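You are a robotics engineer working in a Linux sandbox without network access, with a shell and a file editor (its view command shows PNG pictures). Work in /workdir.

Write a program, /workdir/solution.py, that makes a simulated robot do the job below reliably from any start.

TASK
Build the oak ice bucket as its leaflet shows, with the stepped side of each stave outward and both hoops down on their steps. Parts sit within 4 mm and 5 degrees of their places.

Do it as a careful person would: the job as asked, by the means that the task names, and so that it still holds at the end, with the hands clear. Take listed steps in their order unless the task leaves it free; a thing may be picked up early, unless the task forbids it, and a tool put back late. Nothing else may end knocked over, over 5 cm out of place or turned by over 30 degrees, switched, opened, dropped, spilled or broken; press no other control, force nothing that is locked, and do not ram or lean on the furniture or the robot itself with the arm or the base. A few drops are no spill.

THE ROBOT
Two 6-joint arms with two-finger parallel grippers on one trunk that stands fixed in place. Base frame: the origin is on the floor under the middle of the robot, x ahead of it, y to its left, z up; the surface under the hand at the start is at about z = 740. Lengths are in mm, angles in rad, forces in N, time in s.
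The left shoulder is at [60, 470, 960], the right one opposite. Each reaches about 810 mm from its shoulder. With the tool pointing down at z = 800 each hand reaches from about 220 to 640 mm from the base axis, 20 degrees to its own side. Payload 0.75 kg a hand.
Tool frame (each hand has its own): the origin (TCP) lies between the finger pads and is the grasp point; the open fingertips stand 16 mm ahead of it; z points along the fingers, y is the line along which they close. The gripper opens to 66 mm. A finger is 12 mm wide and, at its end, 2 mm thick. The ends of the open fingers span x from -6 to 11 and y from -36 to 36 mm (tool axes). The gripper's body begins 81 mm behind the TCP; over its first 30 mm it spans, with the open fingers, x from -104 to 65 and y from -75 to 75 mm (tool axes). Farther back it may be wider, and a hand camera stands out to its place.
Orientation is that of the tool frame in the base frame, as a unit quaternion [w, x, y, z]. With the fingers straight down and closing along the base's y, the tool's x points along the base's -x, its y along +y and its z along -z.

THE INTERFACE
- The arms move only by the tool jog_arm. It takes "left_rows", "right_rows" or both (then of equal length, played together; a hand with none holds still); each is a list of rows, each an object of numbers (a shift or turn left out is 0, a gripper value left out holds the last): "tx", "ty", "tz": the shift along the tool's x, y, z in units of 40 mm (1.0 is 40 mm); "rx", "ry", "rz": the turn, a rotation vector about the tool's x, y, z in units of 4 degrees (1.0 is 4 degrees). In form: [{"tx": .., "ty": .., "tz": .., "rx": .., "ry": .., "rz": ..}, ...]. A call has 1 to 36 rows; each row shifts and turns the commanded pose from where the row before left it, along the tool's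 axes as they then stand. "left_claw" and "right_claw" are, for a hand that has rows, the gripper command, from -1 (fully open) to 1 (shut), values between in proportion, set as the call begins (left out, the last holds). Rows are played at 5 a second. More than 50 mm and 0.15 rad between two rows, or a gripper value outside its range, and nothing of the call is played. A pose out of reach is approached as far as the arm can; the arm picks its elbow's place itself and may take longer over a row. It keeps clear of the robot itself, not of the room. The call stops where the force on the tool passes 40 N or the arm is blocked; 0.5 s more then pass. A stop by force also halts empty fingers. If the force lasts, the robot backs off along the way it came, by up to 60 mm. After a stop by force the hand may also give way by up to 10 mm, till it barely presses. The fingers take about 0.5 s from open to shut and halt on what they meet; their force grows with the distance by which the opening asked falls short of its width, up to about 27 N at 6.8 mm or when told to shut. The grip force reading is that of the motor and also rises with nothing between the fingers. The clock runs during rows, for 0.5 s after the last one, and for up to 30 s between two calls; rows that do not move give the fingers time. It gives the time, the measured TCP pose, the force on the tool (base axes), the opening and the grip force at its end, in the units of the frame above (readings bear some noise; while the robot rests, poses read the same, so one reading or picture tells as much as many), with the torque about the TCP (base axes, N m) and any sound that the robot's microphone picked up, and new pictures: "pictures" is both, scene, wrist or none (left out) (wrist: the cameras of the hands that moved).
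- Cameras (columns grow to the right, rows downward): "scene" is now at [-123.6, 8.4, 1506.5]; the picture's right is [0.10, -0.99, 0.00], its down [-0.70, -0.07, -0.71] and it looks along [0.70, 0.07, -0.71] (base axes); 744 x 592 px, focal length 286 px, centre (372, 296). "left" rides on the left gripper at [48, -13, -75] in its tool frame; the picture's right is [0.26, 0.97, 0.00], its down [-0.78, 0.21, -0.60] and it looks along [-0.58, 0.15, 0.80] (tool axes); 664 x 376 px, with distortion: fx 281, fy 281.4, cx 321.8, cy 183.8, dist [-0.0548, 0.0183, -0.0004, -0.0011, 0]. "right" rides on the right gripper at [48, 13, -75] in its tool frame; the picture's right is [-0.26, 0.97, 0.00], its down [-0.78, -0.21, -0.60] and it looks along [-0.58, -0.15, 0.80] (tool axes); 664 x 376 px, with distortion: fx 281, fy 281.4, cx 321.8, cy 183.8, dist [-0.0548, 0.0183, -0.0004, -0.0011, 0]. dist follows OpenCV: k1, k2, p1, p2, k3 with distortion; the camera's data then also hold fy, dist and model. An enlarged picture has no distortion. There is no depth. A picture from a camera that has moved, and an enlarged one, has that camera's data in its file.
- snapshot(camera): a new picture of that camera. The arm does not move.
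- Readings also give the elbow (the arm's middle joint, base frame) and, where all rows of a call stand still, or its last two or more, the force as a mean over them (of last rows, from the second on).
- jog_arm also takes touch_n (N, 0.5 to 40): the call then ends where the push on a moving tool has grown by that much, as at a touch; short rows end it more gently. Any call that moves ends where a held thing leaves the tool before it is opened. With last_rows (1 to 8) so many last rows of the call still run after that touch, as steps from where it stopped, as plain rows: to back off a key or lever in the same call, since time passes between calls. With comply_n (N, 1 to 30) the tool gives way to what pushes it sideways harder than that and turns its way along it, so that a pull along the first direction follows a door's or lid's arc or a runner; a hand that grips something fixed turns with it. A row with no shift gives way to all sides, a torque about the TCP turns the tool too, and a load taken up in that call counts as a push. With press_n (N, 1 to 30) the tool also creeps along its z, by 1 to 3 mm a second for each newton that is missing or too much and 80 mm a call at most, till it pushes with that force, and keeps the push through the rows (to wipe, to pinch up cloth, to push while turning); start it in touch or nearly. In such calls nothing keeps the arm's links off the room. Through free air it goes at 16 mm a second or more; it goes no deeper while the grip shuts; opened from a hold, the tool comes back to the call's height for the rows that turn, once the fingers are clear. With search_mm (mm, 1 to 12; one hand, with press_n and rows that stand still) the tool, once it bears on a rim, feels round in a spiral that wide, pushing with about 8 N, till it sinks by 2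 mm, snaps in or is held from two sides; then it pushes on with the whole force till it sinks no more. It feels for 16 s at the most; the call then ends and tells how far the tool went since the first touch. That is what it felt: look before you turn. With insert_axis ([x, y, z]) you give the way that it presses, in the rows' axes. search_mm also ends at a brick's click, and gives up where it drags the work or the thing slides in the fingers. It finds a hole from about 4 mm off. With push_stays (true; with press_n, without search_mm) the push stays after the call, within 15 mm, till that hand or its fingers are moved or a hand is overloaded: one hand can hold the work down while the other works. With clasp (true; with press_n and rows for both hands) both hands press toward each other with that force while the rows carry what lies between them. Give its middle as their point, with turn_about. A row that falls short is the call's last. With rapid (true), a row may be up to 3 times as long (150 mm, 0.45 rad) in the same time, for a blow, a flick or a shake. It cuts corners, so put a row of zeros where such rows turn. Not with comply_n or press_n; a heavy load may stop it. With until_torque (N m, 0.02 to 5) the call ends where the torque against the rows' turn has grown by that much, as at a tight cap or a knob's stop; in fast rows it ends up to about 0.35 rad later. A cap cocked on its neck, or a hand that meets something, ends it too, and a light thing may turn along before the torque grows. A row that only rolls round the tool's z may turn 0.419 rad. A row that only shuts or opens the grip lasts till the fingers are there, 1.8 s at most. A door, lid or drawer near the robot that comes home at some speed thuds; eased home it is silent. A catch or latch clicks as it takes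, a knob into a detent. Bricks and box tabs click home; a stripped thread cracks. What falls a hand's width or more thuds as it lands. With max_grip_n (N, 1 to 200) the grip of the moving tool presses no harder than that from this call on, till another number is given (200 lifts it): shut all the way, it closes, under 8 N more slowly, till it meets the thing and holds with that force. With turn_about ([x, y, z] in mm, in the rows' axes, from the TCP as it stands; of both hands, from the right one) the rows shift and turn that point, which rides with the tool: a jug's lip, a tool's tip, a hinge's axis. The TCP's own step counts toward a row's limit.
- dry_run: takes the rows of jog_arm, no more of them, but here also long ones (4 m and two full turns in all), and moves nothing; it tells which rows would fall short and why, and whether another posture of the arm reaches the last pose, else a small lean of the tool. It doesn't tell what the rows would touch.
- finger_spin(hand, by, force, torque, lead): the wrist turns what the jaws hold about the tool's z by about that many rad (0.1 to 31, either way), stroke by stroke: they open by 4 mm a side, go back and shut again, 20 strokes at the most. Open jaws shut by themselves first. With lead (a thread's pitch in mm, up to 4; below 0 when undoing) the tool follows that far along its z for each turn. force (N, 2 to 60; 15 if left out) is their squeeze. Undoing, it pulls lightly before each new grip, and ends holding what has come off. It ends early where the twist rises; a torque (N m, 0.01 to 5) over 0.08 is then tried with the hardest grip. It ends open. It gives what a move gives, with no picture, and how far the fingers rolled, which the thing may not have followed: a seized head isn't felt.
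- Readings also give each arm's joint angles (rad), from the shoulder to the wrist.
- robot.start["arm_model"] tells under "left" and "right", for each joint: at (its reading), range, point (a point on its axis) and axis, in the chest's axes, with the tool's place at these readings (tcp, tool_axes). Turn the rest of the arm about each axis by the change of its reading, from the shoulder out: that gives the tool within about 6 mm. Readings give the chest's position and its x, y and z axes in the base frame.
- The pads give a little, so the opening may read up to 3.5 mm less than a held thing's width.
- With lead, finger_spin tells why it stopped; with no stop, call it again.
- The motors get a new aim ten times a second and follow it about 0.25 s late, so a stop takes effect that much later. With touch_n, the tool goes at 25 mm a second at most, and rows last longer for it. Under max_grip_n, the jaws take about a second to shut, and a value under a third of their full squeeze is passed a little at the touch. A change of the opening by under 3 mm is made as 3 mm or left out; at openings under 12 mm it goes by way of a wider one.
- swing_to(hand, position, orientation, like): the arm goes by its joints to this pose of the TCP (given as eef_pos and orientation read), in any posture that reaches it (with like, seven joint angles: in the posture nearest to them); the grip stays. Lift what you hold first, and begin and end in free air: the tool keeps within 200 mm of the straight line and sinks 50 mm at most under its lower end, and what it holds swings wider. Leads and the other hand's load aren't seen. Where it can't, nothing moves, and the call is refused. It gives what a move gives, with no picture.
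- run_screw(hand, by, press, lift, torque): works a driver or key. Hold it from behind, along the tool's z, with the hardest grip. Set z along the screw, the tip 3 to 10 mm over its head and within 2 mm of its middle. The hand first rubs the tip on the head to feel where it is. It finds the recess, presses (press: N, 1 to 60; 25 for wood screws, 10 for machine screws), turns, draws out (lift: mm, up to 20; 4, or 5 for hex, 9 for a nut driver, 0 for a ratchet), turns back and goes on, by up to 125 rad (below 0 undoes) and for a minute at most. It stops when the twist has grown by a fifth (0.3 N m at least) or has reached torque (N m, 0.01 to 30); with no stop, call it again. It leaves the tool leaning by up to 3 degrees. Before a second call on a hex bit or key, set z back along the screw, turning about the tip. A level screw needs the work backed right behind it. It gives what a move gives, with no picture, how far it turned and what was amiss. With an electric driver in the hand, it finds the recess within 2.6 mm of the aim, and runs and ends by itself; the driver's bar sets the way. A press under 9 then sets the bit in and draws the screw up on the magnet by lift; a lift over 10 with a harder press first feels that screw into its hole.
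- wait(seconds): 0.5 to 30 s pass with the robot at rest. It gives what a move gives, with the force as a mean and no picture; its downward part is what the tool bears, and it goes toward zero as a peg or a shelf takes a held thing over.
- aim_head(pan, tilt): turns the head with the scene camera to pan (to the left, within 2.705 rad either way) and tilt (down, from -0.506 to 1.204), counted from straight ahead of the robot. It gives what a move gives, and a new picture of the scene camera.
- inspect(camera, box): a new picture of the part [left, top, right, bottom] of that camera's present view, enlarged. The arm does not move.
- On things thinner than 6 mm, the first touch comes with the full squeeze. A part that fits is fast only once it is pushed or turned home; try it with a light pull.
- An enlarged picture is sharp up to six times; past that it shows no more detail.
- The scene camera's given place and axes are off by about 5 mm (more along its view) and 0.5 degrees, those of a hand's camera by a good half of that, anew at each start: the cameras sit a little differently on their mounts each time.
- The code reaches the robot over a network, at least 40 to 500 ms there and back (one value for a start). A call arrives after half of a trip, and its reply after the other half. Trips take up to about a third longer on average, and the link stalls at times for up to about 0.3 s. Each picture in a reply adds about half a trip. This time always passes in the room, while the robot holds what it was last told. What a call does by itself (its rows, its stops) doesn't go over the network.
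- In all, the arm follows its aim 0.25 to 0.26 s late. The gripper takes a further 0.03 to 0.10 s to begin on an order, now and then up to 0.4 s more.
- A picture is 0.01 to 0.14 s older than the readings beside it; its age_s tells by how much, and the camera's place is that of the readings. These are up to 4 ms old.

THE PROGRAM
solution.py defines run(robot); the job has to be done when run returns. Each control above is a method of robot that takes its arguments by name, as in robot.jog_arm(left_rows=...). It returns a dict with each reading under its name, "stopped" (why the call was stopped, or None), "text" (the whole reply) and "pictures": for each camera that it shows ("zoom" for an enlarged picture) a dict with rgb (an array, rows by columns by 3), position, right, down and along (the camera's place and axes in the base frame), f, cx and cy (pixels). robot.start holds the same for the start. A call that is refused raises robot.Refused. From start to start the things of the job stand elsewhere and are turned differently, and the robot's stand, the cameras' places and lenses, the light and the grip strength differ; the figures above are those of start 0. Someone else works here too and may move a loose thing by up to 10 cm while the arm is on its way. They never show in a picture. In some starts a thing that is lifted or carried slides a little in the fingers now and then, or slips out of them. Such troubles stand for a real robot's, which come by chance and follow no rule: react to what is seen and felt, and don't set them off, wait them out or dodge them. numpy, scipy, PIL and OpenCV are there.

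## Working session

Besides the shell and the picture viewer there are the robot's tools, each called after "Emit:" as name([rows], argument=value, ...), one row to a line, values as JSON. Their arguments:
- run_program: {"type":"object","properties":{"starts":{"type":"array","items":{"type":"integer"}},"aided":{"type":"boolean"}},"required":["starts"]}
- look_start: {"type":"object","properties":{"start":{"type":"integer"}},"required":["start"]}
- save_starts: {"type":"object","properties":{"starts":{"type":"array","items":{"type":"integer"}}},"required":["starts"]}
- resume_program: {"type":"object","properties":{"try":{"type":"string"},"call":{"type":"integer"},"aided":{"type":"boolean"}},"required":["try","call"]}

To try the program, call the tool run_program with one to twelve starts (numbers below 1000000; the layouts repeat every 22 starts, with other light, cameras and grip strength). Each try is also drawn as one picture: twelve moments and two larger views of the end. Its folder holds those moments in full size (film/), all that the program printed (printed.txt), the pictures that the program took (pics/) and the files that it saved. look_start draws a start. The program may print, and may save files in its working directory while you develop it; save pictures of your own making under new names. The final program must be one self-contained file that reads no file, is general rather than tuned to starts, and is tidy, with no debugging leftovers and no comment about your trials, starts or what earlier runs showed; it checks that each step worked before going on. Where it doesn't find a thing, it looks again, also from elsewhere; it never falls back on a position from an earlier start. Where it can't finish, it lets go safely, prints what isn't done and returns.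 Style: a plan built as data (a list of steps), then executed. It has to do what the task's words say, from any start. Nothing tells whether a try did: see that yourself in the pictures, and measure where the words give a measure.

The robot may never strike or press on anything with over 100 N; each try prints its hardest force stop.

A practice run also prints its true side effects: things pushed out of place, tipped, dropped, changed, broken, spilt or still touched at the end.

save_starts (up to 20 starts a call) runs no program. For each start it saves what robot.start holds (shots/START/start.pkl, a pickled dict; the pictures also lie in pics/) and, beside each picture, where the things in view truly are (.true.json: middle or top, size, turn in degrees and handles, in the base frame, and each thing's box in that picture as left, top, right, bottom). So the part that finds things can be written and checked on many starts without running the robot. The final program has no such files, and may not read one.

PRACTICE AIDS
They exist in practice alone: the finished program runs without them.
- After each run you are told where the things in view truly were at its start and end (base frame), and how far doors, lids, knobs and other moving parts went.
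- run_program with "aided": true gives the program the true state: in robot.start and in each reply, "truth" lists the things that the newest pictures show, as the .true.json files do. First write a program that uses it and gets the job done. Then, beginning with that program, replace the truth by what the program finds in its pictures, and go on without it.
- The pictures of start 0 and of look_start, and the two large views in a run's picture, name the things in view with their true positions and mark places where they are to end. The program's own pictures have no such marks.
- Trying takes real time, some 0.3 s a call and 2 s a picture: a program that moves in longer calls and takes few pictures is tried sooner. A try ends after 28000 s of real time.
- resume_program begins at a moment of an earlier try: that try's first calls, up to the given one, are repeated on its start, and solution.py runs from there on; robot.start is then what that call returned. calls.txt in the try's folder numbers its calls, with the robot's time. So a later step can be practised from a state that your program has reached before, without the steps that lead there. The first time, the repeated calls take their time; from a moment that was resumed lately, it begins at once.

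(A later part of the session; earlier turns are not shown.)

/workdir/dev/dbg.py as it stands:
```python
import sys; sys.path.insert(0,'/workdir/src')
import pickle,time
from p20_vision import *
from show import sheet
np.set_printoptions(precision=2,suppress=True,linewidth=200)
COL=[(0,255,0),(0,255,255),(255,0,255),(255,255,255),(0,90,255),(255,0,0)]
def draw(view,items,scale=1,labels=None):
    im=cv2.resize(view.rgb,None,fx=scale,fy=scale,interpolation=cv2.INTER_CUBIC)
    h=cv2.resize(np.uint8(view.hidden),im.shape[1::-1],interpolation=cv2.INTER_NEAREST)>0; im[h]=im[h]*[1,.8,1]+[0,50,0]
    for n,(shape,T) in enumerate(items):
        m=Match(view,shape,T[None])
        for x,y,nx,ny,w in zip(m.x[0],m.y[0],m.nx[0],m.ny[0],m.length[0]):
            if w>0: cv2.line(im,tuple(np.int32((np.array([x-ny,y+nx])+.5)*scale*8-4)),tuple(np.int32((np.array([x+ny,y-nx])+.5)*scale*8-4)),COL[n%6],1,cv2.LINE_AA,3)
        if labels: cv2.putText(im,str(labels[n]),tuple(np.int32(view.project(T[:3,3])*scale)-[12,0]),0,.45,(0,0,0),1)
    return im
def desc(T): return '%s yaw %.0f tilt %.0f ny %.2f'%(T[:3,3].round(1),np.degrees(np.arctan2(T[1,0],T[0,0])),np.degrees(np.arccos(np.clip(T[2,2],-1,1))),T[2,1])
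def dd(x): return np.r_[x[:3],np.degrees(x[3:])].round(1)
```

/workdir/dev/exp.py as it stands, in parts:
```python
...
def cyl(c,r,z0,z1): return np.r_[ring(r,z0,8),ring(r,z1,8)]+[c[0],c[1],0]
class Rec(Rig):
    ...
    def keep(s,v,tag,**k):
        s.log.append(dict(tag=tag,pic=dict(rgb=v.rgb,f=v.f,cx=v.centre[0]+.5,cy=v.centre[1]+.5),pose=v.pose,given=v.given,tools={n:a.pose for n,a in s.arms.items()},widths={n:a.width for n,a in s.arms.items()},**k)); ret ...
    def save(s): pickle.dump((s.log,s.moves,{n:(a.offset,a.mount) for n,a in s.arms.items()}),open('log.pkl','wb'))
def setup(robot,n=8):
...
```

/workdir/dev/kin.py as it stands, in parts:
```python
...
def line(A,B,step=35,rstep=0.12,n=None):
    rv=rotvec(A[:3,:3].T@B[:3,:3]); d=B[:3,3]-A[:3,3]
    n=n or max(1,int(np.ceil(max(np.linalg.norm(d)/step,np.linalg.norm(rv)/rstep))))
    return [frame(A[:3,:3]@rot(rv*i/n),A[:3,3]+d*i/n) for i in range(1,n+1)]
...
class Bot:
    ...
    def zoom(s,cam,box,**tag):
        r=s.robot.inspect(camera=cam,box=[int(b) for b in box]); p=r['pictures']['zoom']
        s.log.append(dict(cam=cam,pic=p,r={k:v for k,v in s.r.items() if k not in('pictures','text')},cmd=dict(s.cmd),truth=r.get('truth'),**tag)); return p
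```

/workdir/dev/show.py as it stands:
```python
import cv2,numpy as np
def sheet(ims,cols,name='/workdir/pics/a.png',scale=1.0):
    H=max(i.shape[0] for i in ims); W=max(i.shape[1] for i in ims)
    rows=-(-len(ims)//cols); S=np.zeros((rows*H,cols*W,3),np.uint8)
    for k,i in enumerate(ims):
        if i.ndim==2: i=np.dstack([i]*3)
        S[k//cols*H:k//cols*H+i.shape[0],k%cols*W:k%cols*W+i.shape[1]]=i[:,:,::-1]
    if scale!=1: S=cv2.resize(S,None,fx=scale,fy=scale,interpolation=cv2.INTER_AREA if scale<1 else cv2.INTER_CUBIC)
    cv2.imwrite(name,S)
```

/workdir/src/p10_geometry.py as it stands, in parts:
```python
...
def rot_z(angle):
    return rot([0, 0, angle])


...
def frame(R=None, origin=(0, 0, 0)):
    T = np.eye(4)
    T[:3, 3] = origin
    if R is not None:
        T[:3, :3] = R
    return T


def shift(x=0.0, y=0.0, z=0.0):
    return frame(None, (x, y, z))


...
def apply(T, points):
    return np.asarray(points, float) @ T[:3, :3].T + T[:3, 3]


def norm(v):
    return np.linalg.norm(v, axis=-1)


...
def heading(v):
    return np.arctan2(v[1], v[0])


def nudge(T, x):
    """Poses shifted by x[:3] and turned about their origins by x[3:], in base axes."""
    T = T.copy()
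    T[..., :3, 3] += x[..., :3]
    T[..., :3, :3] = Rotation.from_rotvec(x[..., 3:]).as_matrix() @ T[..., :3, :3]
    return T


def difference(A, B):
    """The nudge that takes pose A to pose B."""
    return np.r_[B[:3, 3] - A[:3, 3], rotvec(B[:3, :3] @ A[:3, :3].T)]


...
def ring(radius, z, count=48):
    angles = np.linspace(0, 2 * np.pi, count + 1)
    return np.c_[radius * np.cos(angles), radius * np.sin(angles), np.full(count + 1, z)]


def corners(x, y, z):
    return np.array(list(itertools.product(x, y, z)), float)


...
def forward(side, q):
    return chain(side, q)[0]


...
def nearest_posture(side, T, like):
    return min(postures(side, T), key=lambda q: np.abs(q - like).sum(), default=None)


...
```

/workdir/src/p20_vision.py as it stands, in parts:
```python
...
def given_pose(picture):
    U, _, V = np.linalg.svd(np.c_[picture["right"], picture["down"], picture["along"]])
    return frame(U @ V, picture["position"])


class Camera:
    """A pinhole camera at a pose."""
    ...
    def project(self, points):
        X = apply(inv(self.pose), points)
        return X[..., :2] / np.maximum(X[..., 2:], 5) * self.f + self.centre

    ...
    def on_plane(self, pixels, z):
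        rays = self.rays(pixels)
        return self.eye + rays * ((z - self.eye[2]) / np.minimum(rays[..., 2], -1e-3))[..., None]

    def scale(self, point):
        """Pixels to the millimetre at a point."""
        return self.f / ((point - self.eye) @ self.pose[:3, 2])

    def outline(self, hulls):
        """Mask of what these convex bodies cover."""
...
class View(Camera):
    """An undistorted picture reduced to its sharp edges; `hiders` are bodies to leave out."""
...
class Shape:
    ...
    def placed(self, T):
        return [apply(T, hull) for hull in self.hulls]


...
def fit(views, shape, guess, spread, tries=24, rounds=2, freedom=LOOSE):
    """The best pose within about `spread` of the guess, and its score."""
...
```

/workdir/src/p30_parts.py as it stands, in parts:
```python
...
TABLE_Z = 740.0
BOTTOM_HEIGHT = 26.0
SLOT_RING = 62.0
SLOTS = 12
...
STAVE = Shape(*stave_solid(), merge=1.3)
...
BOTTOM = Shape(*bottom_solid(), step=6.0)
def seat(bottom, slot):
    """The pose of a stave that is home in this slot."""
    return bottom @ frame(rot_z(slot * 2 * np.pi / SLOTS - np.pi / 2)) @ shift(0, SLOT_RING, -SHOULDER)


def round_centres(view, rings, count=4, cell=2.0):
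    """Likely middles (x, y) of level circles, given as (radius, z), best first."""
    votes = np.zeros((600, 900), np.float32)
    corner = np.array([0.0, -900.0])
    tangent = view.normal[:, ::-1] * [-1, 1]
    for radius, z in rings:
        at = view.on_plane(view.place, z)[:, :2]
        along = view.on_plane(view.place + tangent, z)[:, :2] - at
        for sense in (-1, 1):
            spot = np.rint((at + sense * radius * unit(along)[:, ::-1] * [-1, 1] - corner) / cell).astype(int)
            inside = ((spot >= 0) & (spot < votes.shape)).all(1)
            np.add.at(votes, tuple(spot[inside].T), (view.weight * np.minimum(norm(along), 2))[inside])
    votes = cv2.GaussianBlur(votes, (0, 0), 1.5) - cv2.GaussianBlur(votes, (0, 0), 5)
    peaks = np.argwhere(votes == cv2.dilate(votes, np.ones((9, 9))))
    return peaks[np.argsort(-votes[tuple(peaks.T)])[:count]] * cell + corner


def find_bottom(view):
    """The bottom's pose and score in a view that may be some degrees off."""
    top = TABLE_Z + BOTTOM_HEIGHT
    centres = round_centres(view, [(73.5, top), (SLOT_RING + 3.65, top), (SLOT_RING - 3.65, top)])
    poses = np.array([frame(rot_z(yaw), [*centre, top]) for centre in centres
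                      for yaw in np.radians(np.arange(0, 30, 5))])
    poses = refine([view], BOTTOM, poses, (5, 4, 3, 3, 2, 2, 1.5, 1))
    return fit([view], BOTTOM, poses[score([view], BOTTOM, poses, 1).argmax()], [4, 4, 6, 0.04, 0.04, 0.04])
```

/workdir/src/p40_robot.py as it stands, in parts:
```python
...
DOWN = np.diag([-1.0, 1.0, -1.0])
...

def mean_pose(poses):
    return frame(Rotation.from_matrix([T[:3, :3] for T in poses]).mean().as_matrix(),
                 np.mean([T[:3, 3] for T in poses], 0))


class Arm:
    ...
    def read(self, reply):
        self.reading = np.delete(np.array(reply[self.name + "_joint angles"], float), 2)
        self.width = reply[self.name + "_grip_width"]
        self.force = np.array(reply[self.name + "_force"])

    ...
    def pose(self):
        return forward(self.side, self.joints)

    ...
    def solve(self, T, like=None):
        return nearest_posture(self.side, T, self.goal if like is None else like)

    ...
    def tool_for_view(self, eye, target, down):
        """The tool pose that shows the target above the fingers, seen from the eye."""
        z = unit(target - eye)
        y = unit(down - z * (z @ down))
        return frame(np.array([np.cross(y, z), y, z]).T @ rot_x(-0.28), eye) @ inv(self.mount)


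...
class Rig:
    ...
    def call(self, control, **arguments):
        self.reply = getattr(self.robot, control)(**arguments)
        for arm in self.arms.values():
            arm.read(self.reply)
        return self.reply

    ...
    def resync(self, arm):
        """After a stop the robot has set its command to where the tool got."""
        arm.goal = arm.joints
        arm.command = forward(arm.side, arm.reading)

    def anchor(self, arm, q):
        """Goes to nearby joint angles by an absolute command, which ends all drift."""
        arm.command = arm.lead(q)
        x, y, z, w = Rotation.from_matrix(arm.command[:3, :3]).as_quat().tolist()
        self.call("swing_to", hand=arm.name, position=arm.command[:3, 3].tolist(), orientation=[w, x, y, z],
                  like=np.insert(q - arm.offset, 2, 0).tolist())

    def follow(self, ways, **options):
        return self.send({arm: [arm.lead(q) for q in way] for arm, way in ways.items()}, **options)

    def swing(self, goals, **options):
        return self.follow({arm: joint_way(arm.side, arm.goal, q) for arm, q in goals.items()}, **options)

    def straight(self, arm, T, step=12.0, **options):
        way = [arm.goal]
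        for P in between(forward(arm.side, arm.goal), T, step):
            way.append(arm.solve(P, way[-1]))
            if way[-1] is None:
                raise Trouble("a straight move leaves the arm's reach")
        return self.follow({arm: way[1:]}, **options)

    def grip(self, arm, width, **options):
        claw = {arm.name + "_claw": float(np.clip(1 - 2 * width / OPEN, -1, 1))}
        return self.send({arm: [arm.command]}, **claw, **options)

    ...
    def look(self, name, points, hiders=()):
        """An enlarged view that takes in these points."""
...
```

Emit:
run_program(starts=[8], aided=true)

```text
start 8: the program ran to its end; ended at 224 s after 114 calls; force stops 0; side effects: none; picture: runs/007_start8/film.png
truly, at the start (base frame, mm): bucket bottom middle [414.0, -19.0, 753.0], turned -94.0 degrees; oak stave middle [426.0, 274.0, 766.0], turned 158.0 degrees; oak stave middle [281.0, 260.0, 746.0], turned -57.0 degrees; oak stave middle [383.0, 194.0, 812.0], turned -90.0 degrees; oak stave middle [422.0, 82.0, 747.0], turned 90.0 degrees; oak stave middle [522.0, 400.0, 747.0], turned 1.0 degrees; oak stave middle [274.0, 184.0, 746.0], turned -76.0 degrees; oak stave middle [462.0, 186.0, 771.0], turned -102.0 degrees; oak stave middle [570.0, 322.0, 765.0], turned -54.0 degrees; oak stave middle [570.0, 231.0, 774.0], turned -136.0 degrees; oak stave middle [464.0, 143.0, 768.0], turned 85.0 degrees; oak stave middle [533.0, 194.0, 812.0], turned -90.0 degrees; oak stave middle [548.0, 58.0, 747.0], turned 105.0 degrees; black hoop middle [551.0, -209.0, 757.0], turned -2.0 degrees; brass hoop middle [386.0, -395.0, 757.0], turned -90.0 degrees; steel liner middle [548.0, -400.0, 802.0], turned -90.0 degrees
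truly, at the end (base frame, mm): bucket bottom middle [413.0, -20.0, 753.0], turned -96.0 degrees; oak stave middle [426.0, 274.0, 766.0], turned 158.0 degrees; oak stave middle [281.0, 260.0, 746.0], turned -57.0 degrees; oak stave middle [383.0, 194.0, 812.0], turned -90.0 degrees; oak stave middle [422.0, 82.0, 747.0], turned 90.0 degrees; oak stave middle [522.0, 400.0, 747.0], turned 1.0 degrees; oak stave middle [274.0, 184.0, 746.0], turned -76.0 degrees; oak stave middle [462.0, 186.0, 771.0], turned -102.0 degrees; oak stave middle [570.0, 322.0, 765.0], turned -54.0 degrees; oak stave middle [570.0, 231.0, 774.0], turned -136.0 degrees; oak stave middle [464.0, 143.0, 768.0], turned 85.0 degrees; oak stave middle [533.0, 194.0, 812.0], turned -90.0 degrees; oak stave middle [548.0, 58.0, 747.0], turned 105.0 degrees; black hoop middle [551.0, -209.0, 757.0], turned -2.0 degrees; brass hoop middle [386.0, -395.0, 757.0], turned -90.0 degrees; steel liner middle [548.0, -400.0, 802.0], turned -90.0 degrees
cal 12 [ 1.7  0.6 13.7  0.3  0.8  0.8  0.7  0.8  0.8  0.8  0.6  6.3] [417.5 -19.8 766.2] yaw 25 tilt 0 ny 0.00 1.5s t=122
left [ 1.37  0.44 -0.44 -2.87 -1.71  1.18] [ 49.27 -12.84 -74.44] [ 49.93 -12.93 -74.16]
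right [ 0.61  0.33 -0.47 -1.94 -0.65  2.26] [ 52.12  10.52 -81.57] [ 48.56  12.5  -75.51]
head [ -1.3   2.6 -13.4  -0.1   0.2   0. ]
ramp 36
t: 192.4
left_eef_pos: [298.2, 538.8, 1104.5]
left_orientation: [0.007, 0.0, 1.0, 0.001]
left_force: [2.0, -0.9, -3.2]
left_torque: [0.09, -0.19, 0.0]
left_grip_width: 66.0
left_grasp_force: 0.1
left_
above [ 0.3  3.5 10.8  1.  -0.7  0.7]
servo [-0.6  0.5  0.9  0.1 -0.2  0.2]
servo [-1.1  0.  -1.5 -0.1 -0.   0. ]
servo [-0.8 -1.3 -1.7 -0.2  0.2 -0.1]
in [ 0.8 -0.1 -6.2 -0.  -0.1 -0.2] [-2.  -1.   3.4]
drag [-4.1 -2.7 -1.9  0.5 -0.8 -1. ] [12.8 10.8 -3.9] None
drag [-14.6  -4.8   1.2   0.7  -1.2  -1.4] [10.9  7.1  0.7] None
drag [-29.   -4.9   1.5   0.5  -1.2  -1.7] [8.8 5.7 3. ] None
drag [-44.5  -4.6   1.6   0.5  -1.2  -1.5] [8.9 5.6 1.1] None
```

```bash
cd /workdir/dev
python -c "
from dbg import *
L,M,C=pickle.load(open('../runs/007_start8/log.pkl','rb'))
print([l['tag'] for l in L])
sheet([l['pic']['rgb'] for l in L],3,scale=.75)
from p40_robot import *
for m in M[35:77]:
    c,q,goal,tr,f=m['right']; qc=nearest_posture(-1,c,q); print(m['c'][:4],round(m['t'],1),np.degrees(qc-q),np.degrees(q-M[35]['right'][1]),f)
"
```

```text
['hand', 'hand', 'hand', 'tip', 'tip', 'tip']
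jog_ 145.7 [-0.07 -0.39 -1.33  0.53  0.76 -0.43] [0. 0. 0. 0. 0. 0.] [-5.1 -6.2 -0.4]
jog_ 146.5 [-0.04 -0.36 -1.02  0.67  0.16 -0.4 ] [ 0.17  0.17 -0.11  0.06  0.8   0.17] [-5.2 -6.6 -0.6]
jog_ 147.3 [ 0.05 -0.39 -0.82  0.24  0.24 -0.2 ] [ 0.29  0.4  -0.11  0.69  0.92  0.17] [-4.2 -6.4 -0.4]
jog_ 148.1 [ 0.02 -0.48 -0.62  0.44  0.21 -0.23] [ 0.52  0.69 -0.11  0.69  1.15  0.4 ] [-4.7 -6.6  0.6]
jog_ 148.9 [ 0.05 -0.56 -0.42  0.64  0.24 -0.09] [ 0.69  0.97 -0.11  0.69  1.32  0.46] [-2.1 -3.5  1.5]
jog_ 149.8 [ 0.13 -0.65 -0.22  0.15 -0.08 -0.  ] [ 0.8   1.26 -0.11  1.38  1.83  0.57] [-3.1 -3.5  0.5]
jog_ 150.6 [ 0.16 -0.45 -0.25  0.24  0.12  0.08] [0.97 1.26 0.11 1.49 1.83 0.69] [0.5 0.5 2. ]
jog_ 151.4 [-0.04 -0.76 -0.45  0.04 -0.25 -0.12] [0.97 1.38 0.11 1.49 2.01 0.69] [-0.9 -0.8  1.4]
jog_ 152.2 [-0.18 -0.96 -0.65  0.07 -0.05 -0.32] [0.92 1.38 0.11 1.26 1.6  0.69] [-0.3 -0.7  0.7]
jog_ 153.1 [-0.27 -1.16 -0.85  0.44 -0.25 -0.4 ] [0.8  1.38 0.11 0.69 1.6  0.57] [-0.1 -0.3 -1.6]
jog_ 154.0 [-0.07 -1.36 -0.82 -0.05 -0.04 -0.03] [ 0.4   1.38 -0.11  0.97  1.2   0.  ] [ 2.5  4.4 -0.4]
jog_ 154.8 [-0.27 -1.56 -0.96 -0.08 -0.24 -0.23] [ 0.4   1.38 -0.17  0.8   1.2   0.  ] [-1.1 -1.7 -3.8]
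jog_ 155.6 [-0.18 -1.76 -1.05 -0.16 -0.27 -0.09] [ 0.11  1.38 -0.29  0.69  1.03 -0.34] [ 0.9  1.  -3. ]
jog_ 156.4 [-0.38 -1.96 -1.02  0.33 -0.24 -0.29] [ 0.11  1.38 -0.52  0.    0.8  -0.34] [ 0.5  1.9 -3.9]
jog_ 157.2 [-0.18 -2.05 -1.04  0.07  0.01 -0.09] [-0.29  1.26 -0.69  0.06  0.34 -0.74] [ 3.5  4.9 -4.2]
jog_ 158.1 [-0.15 -2.19 -0.73 -0.07 -0.36 -0.23] [-0.52  1.2  -1.2   0.    0.52 -0.8 ] [ 1.7  1.7 -5.6]
jog_ 158.9 [-0.18 -1.99 -0.81 -0.16 -0.04 -0.2 ] [-0.69  0.8  -1.32 -0.11  0.   -1.03] [ 5.   5.3 -2.5]
jog_ 159.7 [-0.15 -1.96 -1.01  0.04  0.04 -0.28] [-0.92  0.57 -1.32 -0.52 -0.29 -1.15] [ 3.4  3.3 -3.6]
jog_ 160.5 [-0.23 -1.99 -1.21  0.36 -0.16 -0.48] [-1.03  0.4  -1.32 -1.03 -0.29 -1.15] [ 1.6  2.8 -4.1]
jog_ 161.3 [-0.15 -2.07 -1.24  0.16  0.05 -0.4 ] [-1.32  0.29 -1.49 -1.03 -0.69 -1.43] [ 1.7  1.7 -3.7]
jog_ 162.2 [-0.35 -2.16 -0.93  0.47 -0.15 -0.43] [-1.32  0.17 -2.01 -1.55 -0.69 -1.6 ] [ 0.8  1.5 -4.3]
jog_ 163.0 [-0.15 -2.19 -1.01  0.16 -0.07 -0.11] [-1.72  0.   -2.12 -1.43 -0.97 -2.12] [ 1.5  1.9 -4. ]
jog_ 163.8 [-0.23 -2.16 -1.04 -0.16  0.02 -0.08] [-1.83 -0.23 -2.29 -1.32 -1.26 -2.35] [ 1.6  2.5 -3.3]
jog_ 164.6 [ 0.03 -1.96 -0.84  0.04  0.33  0.12] [-1.89 -0.23 -2.29 -1.32 -1.38 -2.35] [ 6.2  7.6 -1.1]
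jog_ 165.4 [ 0.17 -1.76 -0.64  0.13  0.13  0.2 ] [-1.83 -0.23 -2.29 -1.2  -0.97 -2.23] [ 0.8  1.7 -2.6]
jog_ 166.3 [-0.03 -1.56 -0.56  0.33  0.33  0.  ] [-1.43 -0.23 -2.18 -1.2  -0.97 -1.83] [5.9 7.2 1.2]
jog_ 167.1 [ 0.05 -1.36 -0.53  0.47  0.02  0.2 ] [-1.32 -0.23 -2.01 -1.15 -0.46 -1.83] [ 0.2  1.4 -2.3]
jog_ 168.0 [ 0.14 -1.16 -0.44  0.04  0.22  0.4 ] [-1.2  -0.23 -1.89 -0.52 -0.46 -1.83] [4.3 4.  1.5]
jog_ 168.8 [ 0.05 -0.96 -0.64  0.24  0.42  0.32] [-0.92 -0.23 -1.49 -0.52 -0.46 -1.55] [3.4 4.7 0.6]
jog_ 169.9 [ 0.25 -0.76 -0.73 -0.13  0.33  0.4 ] [-0.92 -0.23 -1.2   0.06 -0.17 -1.43] [0.4 0.  0.1]
jog_ 170.7 [ 0.22 -0.56 -0.82  0.07  0.36  0.32] [-0.69 -0.23 -0.92  0.06  0.   -1.15] [1.1 1.6 1.3]
jog_ 171.5 [ 0.14 -0.47 -0.62  0.15  0.16  0.29] [-0.4  -0.11 -0.92  0.17  0.4  -0.92] [-3.7 -5.8  0.6]
jog_ 172.3 [ 0.16 -0.27 -0.53  0.35  0.24  0.2 ] [-0.23 -0.11 -0.8   0.17  0.52 -0.63] [1.2 1.  1.8]
jog_ 173.1 [ 0.25 -0.25 -0.56 -0.08  0.33  0.29] [-0.11  0.06 -0.57  0.8   0.63 -0.52] [0.8 0.  2. ]
jog_ 174.0 [ 0.05 -0.45 -0.42  0.12  0.01  0.08] [ 0.29  0.46 -0.52  0.8   1.15 -0.11] [-2.3 -2.9  0.7]
jog_ 174.8 [ 0.13 -0.25 -0.56  0.15  0.16  0.28] [ 0.4   0.46 -0.17  0.97  1.2  -0.11] [-0.6  0.2  2.2]
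jog_ 175.6 [ 0.22 -0.39 -0.36 -0.28  0.36  0.37] [ 0.52  0.8  -0.17  1.6   1.2   0.  ] [-0.2  0.3  1.3]
jog_ 176.4 [ 0.02 -0.48 -0.45  0.27  0.44  0.11] [0.92 1.09 0.11 1.26 1.32 0.46] [-0.8 -0.5  2.1]
jog_ 177.3 [ 0.16 -0.39 -0.65  0.24  0.41  0.08] [0.97 1.2  0.52 1.49 1.55 0.69] [-1.8 -2.8  1. ]
wait 181.0 [ 0.16 -0.45 -0.65  0.12  0.24  0.08] [0.97 1.26 0.52 1.6  1.72 0.69] [-3.5 -4.4  0.5]
wait 191.6 [ 0.16 -0.45 -0.65  0.12  0.24  0.08] [0.97 1.26 0.52 1.6  1.72 0.69] [-3.8 -4.5  0.9]
swin 192.4 [-0.07 -1.76 -0.42 -0.05 -0.56 -0.32] [ 0.    1.38 -0.92  0.57  1.32 -0.11] [-1.9 -2.2 -2.7]
```

View /workdir/pics/a.png

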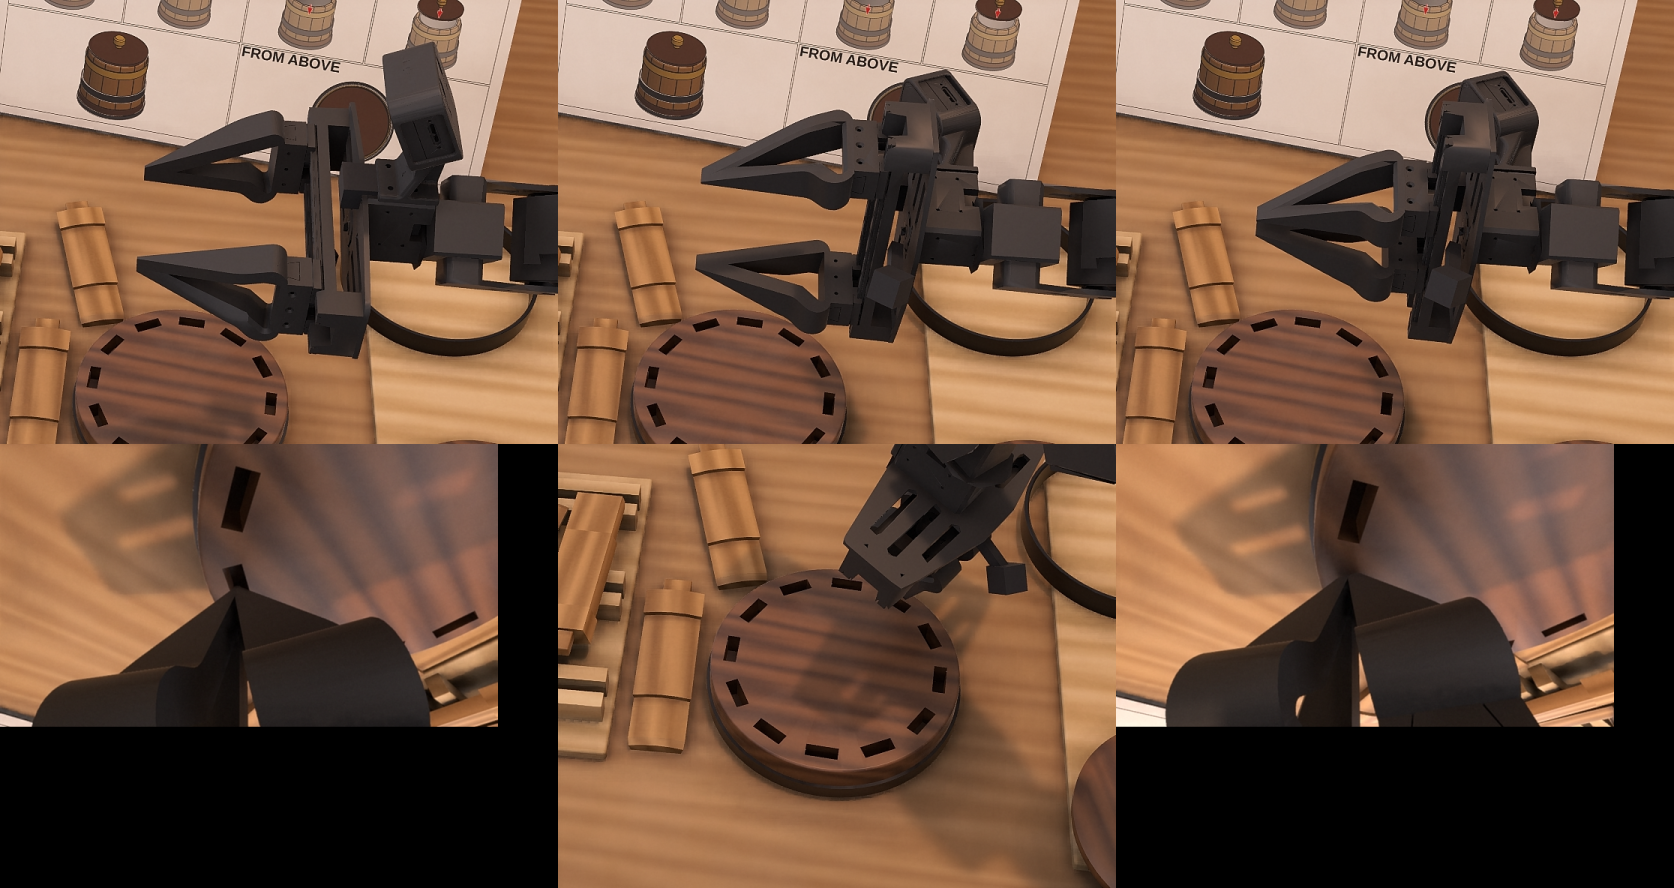

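```bash
cd /workdir/dev && ls ../runs/007_start8/pics/*zoom.png | head -20 | tr '\n' ' '; cat ../runs/007_start8/pics/000_left.json; cat > t2.py <<'EOF'
from dbg import *
from p30_parts import *
import glob,json
def loadpic(f):
    p=json.load(open(f[:-3]+'json')); p['rgb']=cv2.imread(f)[:,:,::-1].copy(); return p
if __name__=='__main__':
    out=[]
    for f in sorted(glob.glob('../runs/007_start8/pics/*zoom.png'))[2:18]:
        p=loadpic(f); v=View(p,given_pose(p)); T,s=find_bottom(v); out.append(draw(v,[(BOTTOM,T)],labels=[int(s)]))
    sheet(out,4,scale=.65)
EOF
python t2.py
```

```text
../runs/007_start8/pics/006_zoom.png ../runs/007_start8/pics/007_zoom.png ../runs/007_start8/pics/010_zoom.png ../runs/007_start8/pics/014_zoom.png ../runs/007_start8/pics/016_zoom.png ../runs/007_start8/pics/020_zoom.png ../runs/007_start8/pics/023_zoom.png ../runs/007_start8/pics/028_zoom.png ../runs/007_start8/pics/030_zoom.png ../runs/007_start8/pics/033_zoom.png ../runs/007_start8/pics/039_zoom.png ../runs/007_start8/pics/041_zoom.png ../runs/007_start8/pics/044_zoom.png ../runs/007_start8/pics/046_zoom.png ../runs/007_start8/pics/049_zoom.png ../runs/007_start8/pics/054_zoom.png ../runs/007_start8/pics/056_zoom.png ../runs/007_start8/pics/060_zoom.png ../runs/007_start8/pics/066_zoom.png ../runs/007_start8/pics/069_zoom.png {"position": [324.1, 172.0, 1058.0], "right": [-0.2535, 0.9673, 0.0122], "down": [0.7824, 0.1976, 0.5905], "along": [0.5688, 0.1593, -0.807], "f": 281.0, "cx": 321.8, "cy": 183.8, "fy": 281.4, "dist": [-0.0548, 0.0183, -0.0004, -0.0011, 0], "model": "radial", "age_s": 0.024}
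```

View /workdir/pics/a.png

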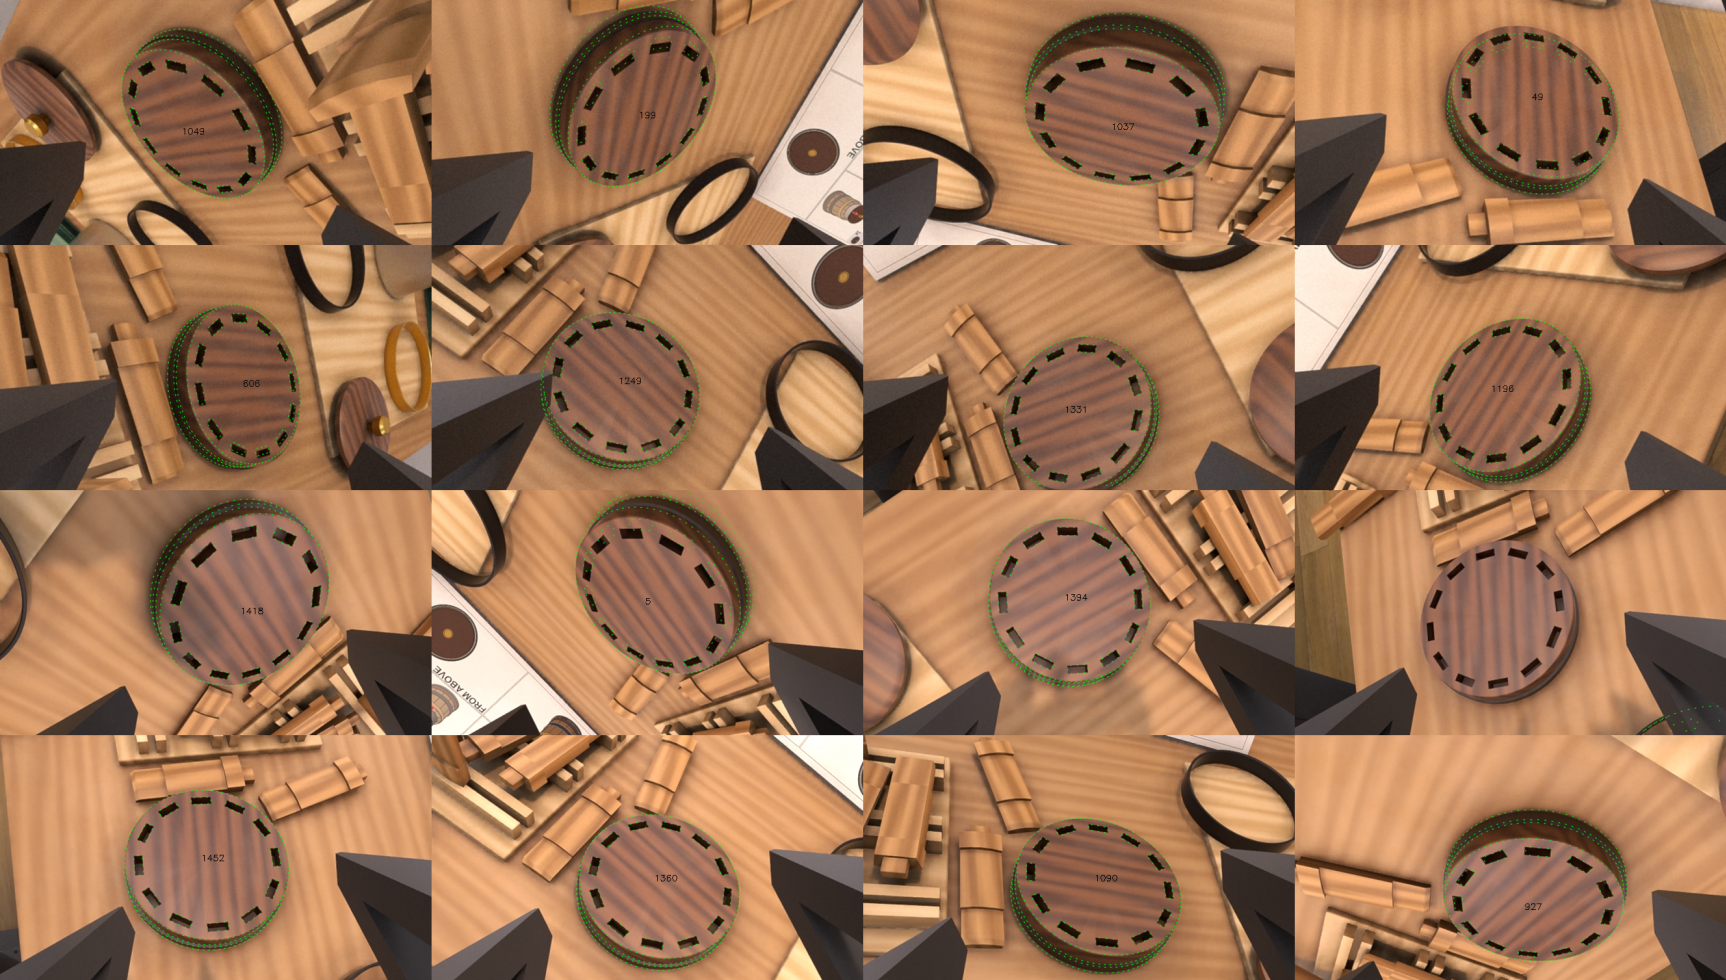

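```bash
cd /workdir/src && python - <<'EOF'
s=open('p30_parts.py').read()
i=s.index('def find_bottom')
s=s[:i]+'''def slot_spots(view, scale):
    """Pixels at the middles of small dark patches."""
    grey = cv2.GaussianBlur(np.float32(view.rgb).mean(2), (0, 0), 1)
    around = cv2.morphologyEx(grey, cv2.MORPH_CLOSE, np.ones((int(12 * scale) | 1,) * 2))
    _, _, stats, middles = cv2.connectedComponentsWithStats(np.uint8((grey < 0.65 * around) & ~view.hidden))
    area = stats[:, cv2.CC_STAT_AREA] / scale ** 2
    return middles[(area > 20) & (area < 260)]


def on_slot_spots(view, centre):
    """The bottom's pose from the dark patches that form a ring about this point, or None."""
    spots = slot_spots(view, max(0.3, view.scale(centre)))
    out = (view.on_plane(spots, centre[2]) - centre).T
    near = np.abs(np.hypot(out[0], out[1]) - SLOT_RING) < 12
    if near.sum() < 6:
        return None
    pitch = 2 * np.pi / SLOTS
    angles = heading(out[:, near])
    yaw = np.angle(np.exp(1j * SLOTS * angles).sum()) / SLOTS
    slots = ring(SLOT_RING, 0, SLOTS)[np.rint((angles - yaw) / pitch).astype(int) % SLOTS]
    guess = frame(rot_z(yaw), centre)
    prior = np.array([20, 20, 20, 0.1, 0.1, 0.1])
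    return nudge(guess, least_squares(
        lambda x: np.r_[(view.project(apply(nudge(guess, x), slots)) - spots[near]).ravel(), x / prior],
        np.zeros(6), x_scale=prior, loss="cauchy", f_scale=2, max_nfev=20).x)


def find_bottom(view):
    """The bottom's pose and score, in a view whose own pose may be some degrees off."""
    top = TABLE_Z + BOTTOM_HEIGHT
    centres = round_centres(view, [(73.5, top), (SLOT_RING + 3.65, top), (SLOT_RING - 3.65, top)], 6)
    guesses = [on_slot_spots(view, np.r_[centre, top]) for centre in centres]
    fits = [fit([view], BOTTOM, guess, [1.5, 1.5, 3, 0.02, 0.02, 0.01]) for guess in guesses if guess is not None]
    return max(fits, key=lambda found: found[1], default=(None, 0))
'''
s=s.replace("def round_centres(view, rings, count=4, cell=2.0):","def round_centres(view, rings, count, cell=2.0):")
open('p30_parts.py','w').write(s)
EOF
cd ../dev; cat > t_bottom.py <<'EOF'
from t2 import *
for run in ('006_start9','006_start13','007_start8'):
    out=[]; t=time.time()
    for f in sorted(glob.glob(f'../runs/{run}/pics/*zoom.png'))[:50 if run<'007' else 18]:
        p=loadpic(f); v=View(p,given_pose(p)); T,s=find_bottom(v); out.append(int(s))
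    print(run,sorted(out)[:8],(time.time()-t)/len(out))
EOF
OPENBLAS_NUM_THREADS=1 python t_bottom.py
cat > t3.py <<'EOF'
from dbg import *
L,M,C=pickle.load(open('../runs/007_start8/log.pkl','rb'))
def finger(w):
    return np.array([[x,w/2+y,z] for z,xs,ys in ((16,(-4,8),(0,2)),(-52,(-22,22),(0,24)),(-81,(-22,22),(0,24))) for x in xs for y in ys])
out=[]
for l in L[:3]:
    cam=Camera(l['pic'],l['pose']); im=cv2.resize(l['pic']['rgb'],None,fx=1.5,fy=1.5); im=np.uint8(255*(im/255.)**.6); T=l['tools']['right']; w=l['widths']['right']
    H=[finger(w),finger(w)*[1,-1,1],corners((-35,35),(-62,62),(-111,-81)),corners((-104,-35),(-25,25),(-150,-90)),corners((38,62),(1,25),(-92,-68))]
    for h,c in zip(H,COL):
        p=cam.project(apply(T,h)); 
        for i in range(len(h)):
            for j in range(i):
                if len(h)==8 and bin(i^j).count('1')==1 or len(h)==12 and (i-j==4 or i//4==j//4 and bin(i^j).count('1')==1): cv2.line(im,tuple(np.int32(p[i]*1.5)),tuple(np.int32(p[j]*1.5)),c,1,cv2.LINE_AA)
    out.append(im[50:780,200:1116])
sheet(out[:2],2)
EOF
python t3.py
```

```text
006_start9 [781, 811, 826, 830, 847, 890, 895, 919] 0.3137817096710205
006_start13 [937, 943, 950, 954, 966, 982, 986, 1007] 0.3244998836517334
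007_start8 [968, 1050, 1051, 1090, 1103, 1130, 1156, 1162] 0.3598923153347439
```

View /workdir/pics/a.png

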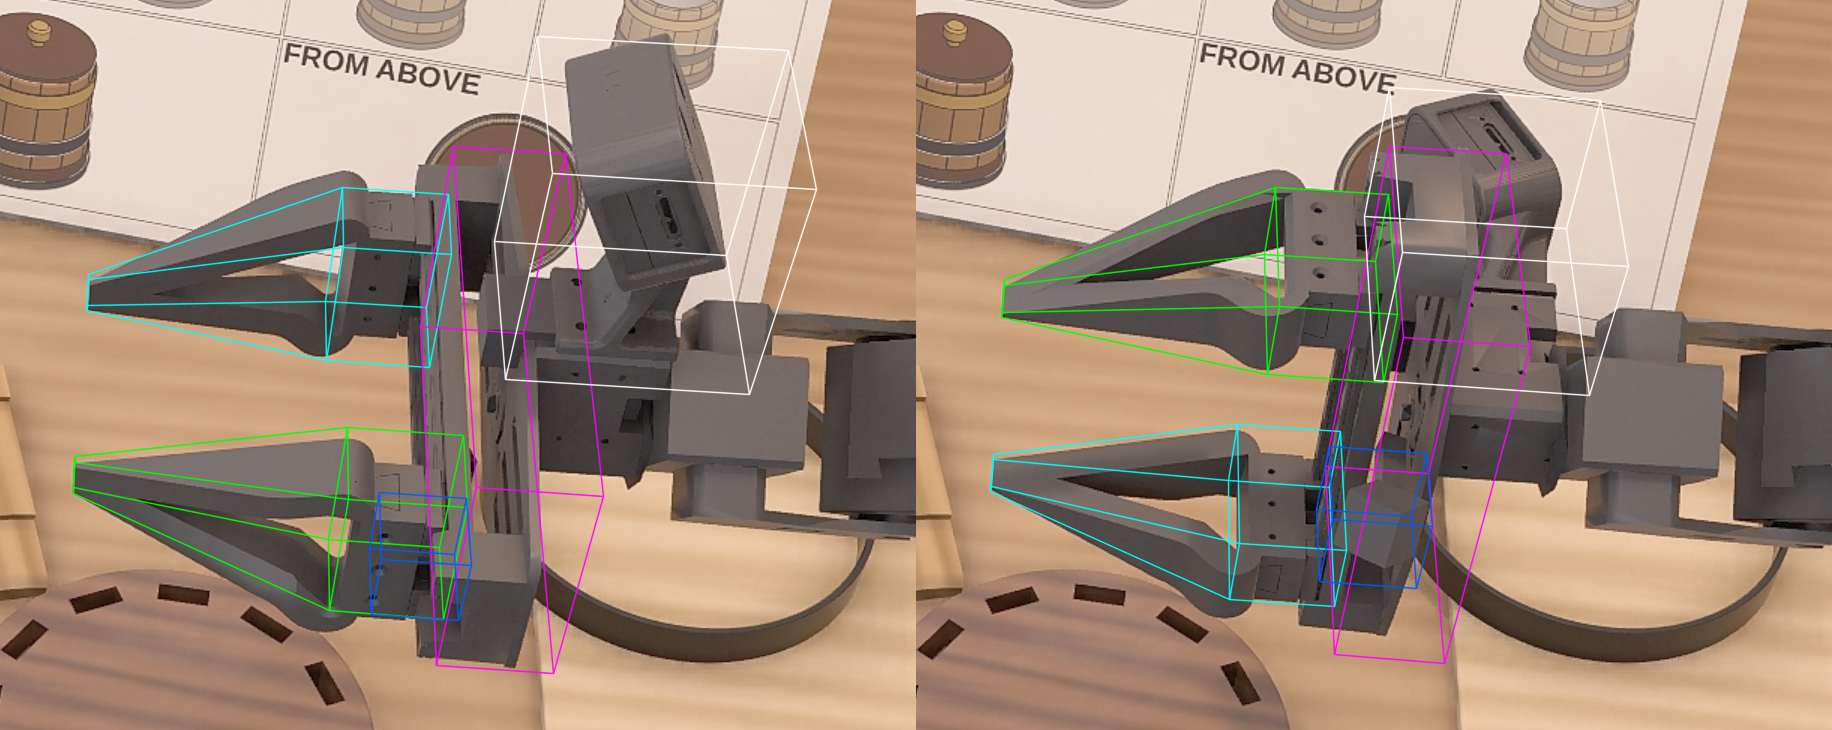

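```bash
cd /workdir/src && python - <<'EOF'
s=open('p40_robot.py').read()
s=s.replace('''def mean_pose(poses):''','''def finger_hulls(width, margin=0.0):
    """The two fingers in the tool frame, at this opening."""
    m = margin
    finger = np.r_[corners((-4 - m, 8 + m), (-m, 2 + m), (16 + m,)),
                   corners((-22 - m, 21 + m), (-m, 29 + m), (-48, -81))] + [0, width / 2, 0]
    return [finger, finger * [1, -1, 1]]


def body_hulls(side):
    """The hand without its fingers, in the tool frame: rail, cameras and wrist."""
    return [corners((-22, 22), (-64, 64), (-106, -78)),
            corners((-106, -22), (-23, 23), (-142, -90)),
            corners((22, 66), (-13 * side - 14, -13 * side + 14), (-104, -68)),
            corners((-32, 32), (-32, 32), (-225, -106))]


def mean_pose(poses):''')
open('p40_robot.py','w').write(s)
EOF
cat >> /workdir/dev/exp.py <<'EOF'
def hand(a,m=1.5,body=True): return [apply(a.pose,h) for h in finger_hulls(a.width,m)+(body_hulls(a.side) if body else [])]
def servo(g,a,n=3,tol=1.2,gain=.8):
    for i in range(n):
        if norm(apply(a.pose,[0,0,50])-apply(forward(a.side,a.goal),[0,0,50]))<tol: break
        a.bias+=(a.goal-a.joints)*gain; g.follow({a:[a.goal]})
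def hiders(g,name): return sum((hand(a,body=a.name!=name) for a in g.arms.values()),[])
def stave_pts(T,m=12): return apply(T,corners((-18-m,18+m),(-5-m,10+m),(-62-m,62+m)))
EOF
cat > /workdir/solution.py <<'EOF'
import sys; sys.path.insert(0,'/workdir/dev')
from exp import *
def run(robot):
    g,B=setup(robot); L,R=g.left,g.right; c=B[:3,3]; rng=np.random.default_rng(0)
    try:
        t=min((t for t in g.truth if t['name']=='oak stave' and t['tilt']<3 and t['centre'][2]>805),key=lambda t:t['centre'][0])
        S=frame(rot_z(np.radians(t['yaw']+180)),t['centre']); print('stave',desc(S))
        G=min((frame(DOWN@rot_z(r),[0,-.5,62-10]) for r in (0,np.pi)),key=lambda G:abs(L.solve(S@G)[5]))@shift(-2,0,0)
        g.swing({L:L.solve(shift(z=70)@S@G)},left_claw=0.1); servo(g,L)
        v=g.keep(g.look('left',stave_pts(S),hiders(g,'left')),'pre'); vs=g.keep(g.look('scene',stave_pts(S),hiders(g,'scene')),'pre')
        for vv in ([v],[vs],[v,vs]):
            S1,s=fit(vv,STAVE,S,[2,2,2,.02,.02,.03]); print('fit',dd(difference(S,S1)),int(s))
        g.straight(L,shift(z=30)@S1@G); servo(g,L); g.straight(L,S1@G,step=6); servo(g,L); print('at',dd(difference(S1@G,L.pose)))
        g.grip(L,0); g.follow({L:[L.goal]*3}); print('width',L.width,g.reply['left_grasp_force']); H=inv(L.pose)@S1
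        g.straight(L,shift(z=30)@S1@G,step=6); g.straight(L,shift(z=150)@S1@G)
        g.keep(g.look('left',stave_pts(L.pose@H),hiders(g,'left')),'held',S=L.pose@H)
        opts=[]
        for k in range(12):
            qs=[L.solve(shift(z=z)@seat(B,k)@inv(H)) for z in (0,70)]
            if all(q is not None and q[2]<2.5 and abs(q[5])<2.7 for q in qs): opts.append(k)
        print('slots',opts)
        eye=c+[-60,-190,170]; g.swing({R:R.solve(R.tool_for_view(eye,c+[0,0,30],-UP))})
        def measure(tag):
            S=L.pose@H; vs=[]; Bs=[]
            for n in ('left','right','scene'):
                v=g.look(n,np.r_[stave_pts(S),cyl(c,80,766,767)],hiders(g,n)); g.keep(v,tag,S=S,B=B)
                h=v.hidden.copy(); v.hidden=h|v.outline(STAVE.placed(S)); Bv,s=fit([v],BOTTOM,B,[2,2,2,.01,.01,.01]); v.hidden=h
                Bs.append(Bv); v.pose=B@inv(Bv)@v.pose; vs.append(v)
            fits=[fit(w,STAVE,S,[2,2,2,.02,.02,.03]) for w in (vs,vs[:1],vs[1:2],vs[2:])]
            tip=lambda T:T@shift(z=-62)
            print('  ',tag,'B',[dd(difference(B,b))[:3] for b in Bs],'\n      single-vs-all',[(dd(difference(tip(fits[0][0]),tip(f[0]))),int(f[1])) for f in fits[1:]])
            return fits[0][0]
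        for n in range(6):
            k=opts[(n*2)%len(opts)]; home=seat(B,k); tipd=lambda S:dd(difference(shift(z=-62),inv(home)@S@shift(z=-62)))
            g.swing({L:L.solve(shift(z=60)@home@inv(H))}); g.anchor(L,L.goal); g.straight(L,shift(z=22)@home@inv(H),step=8); servo(g,L)
            S=measure('hover'); H1=inv(L.pose)@S; print(n,'slot',k,'hover',tipd(S),'H change',dd(difference(H,H1))); H=H1
            g.straight(L,shift(z=17)@home@inv(H),step=3); servo(g,L,tol=.8); print('   before',tipd(L.pose@H),L.force)
            axis=(L.pose[:3,:3].T@-UP).tolist(); t0=g.reply['t']
            r=g.call('jog_arm',left_rows=[{}]*5,press_n=8 if n%2 else 5,search_mm=5,insert_axis=axis); g.resync(L)
            print('   after',tipd(L.pose@H),L.force,'%.1fs'%(r['t']-t0),r['stopped'],[x for x in r['text'].split('\n') if not x.startswith(('left_','right_','t:','chest','head','truth'))][:3])
            S=measure('down'); print('   seen',tipd(S),'slip',dd(difference(H,inv(L.pose)@S))); H=inv(L.pose)@S
            g.straight(L,shift(z=25)@L.pose,step=4); g.straight(L,shift(z=40)@L.pose)
            B=fit([g.look('scene',cyl(c,85,740,766),hiders(g,'scene')+STAVE.placed(L.pose@H))],BOTTOM,B,[2,2,1,.001,.001,.02],freedom=(6,6,.01,1e-4,1e-4,.1))[0]; print('   bottom',desc(B))
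    finally: g.save()
EOF
```

```text
(no output)
```

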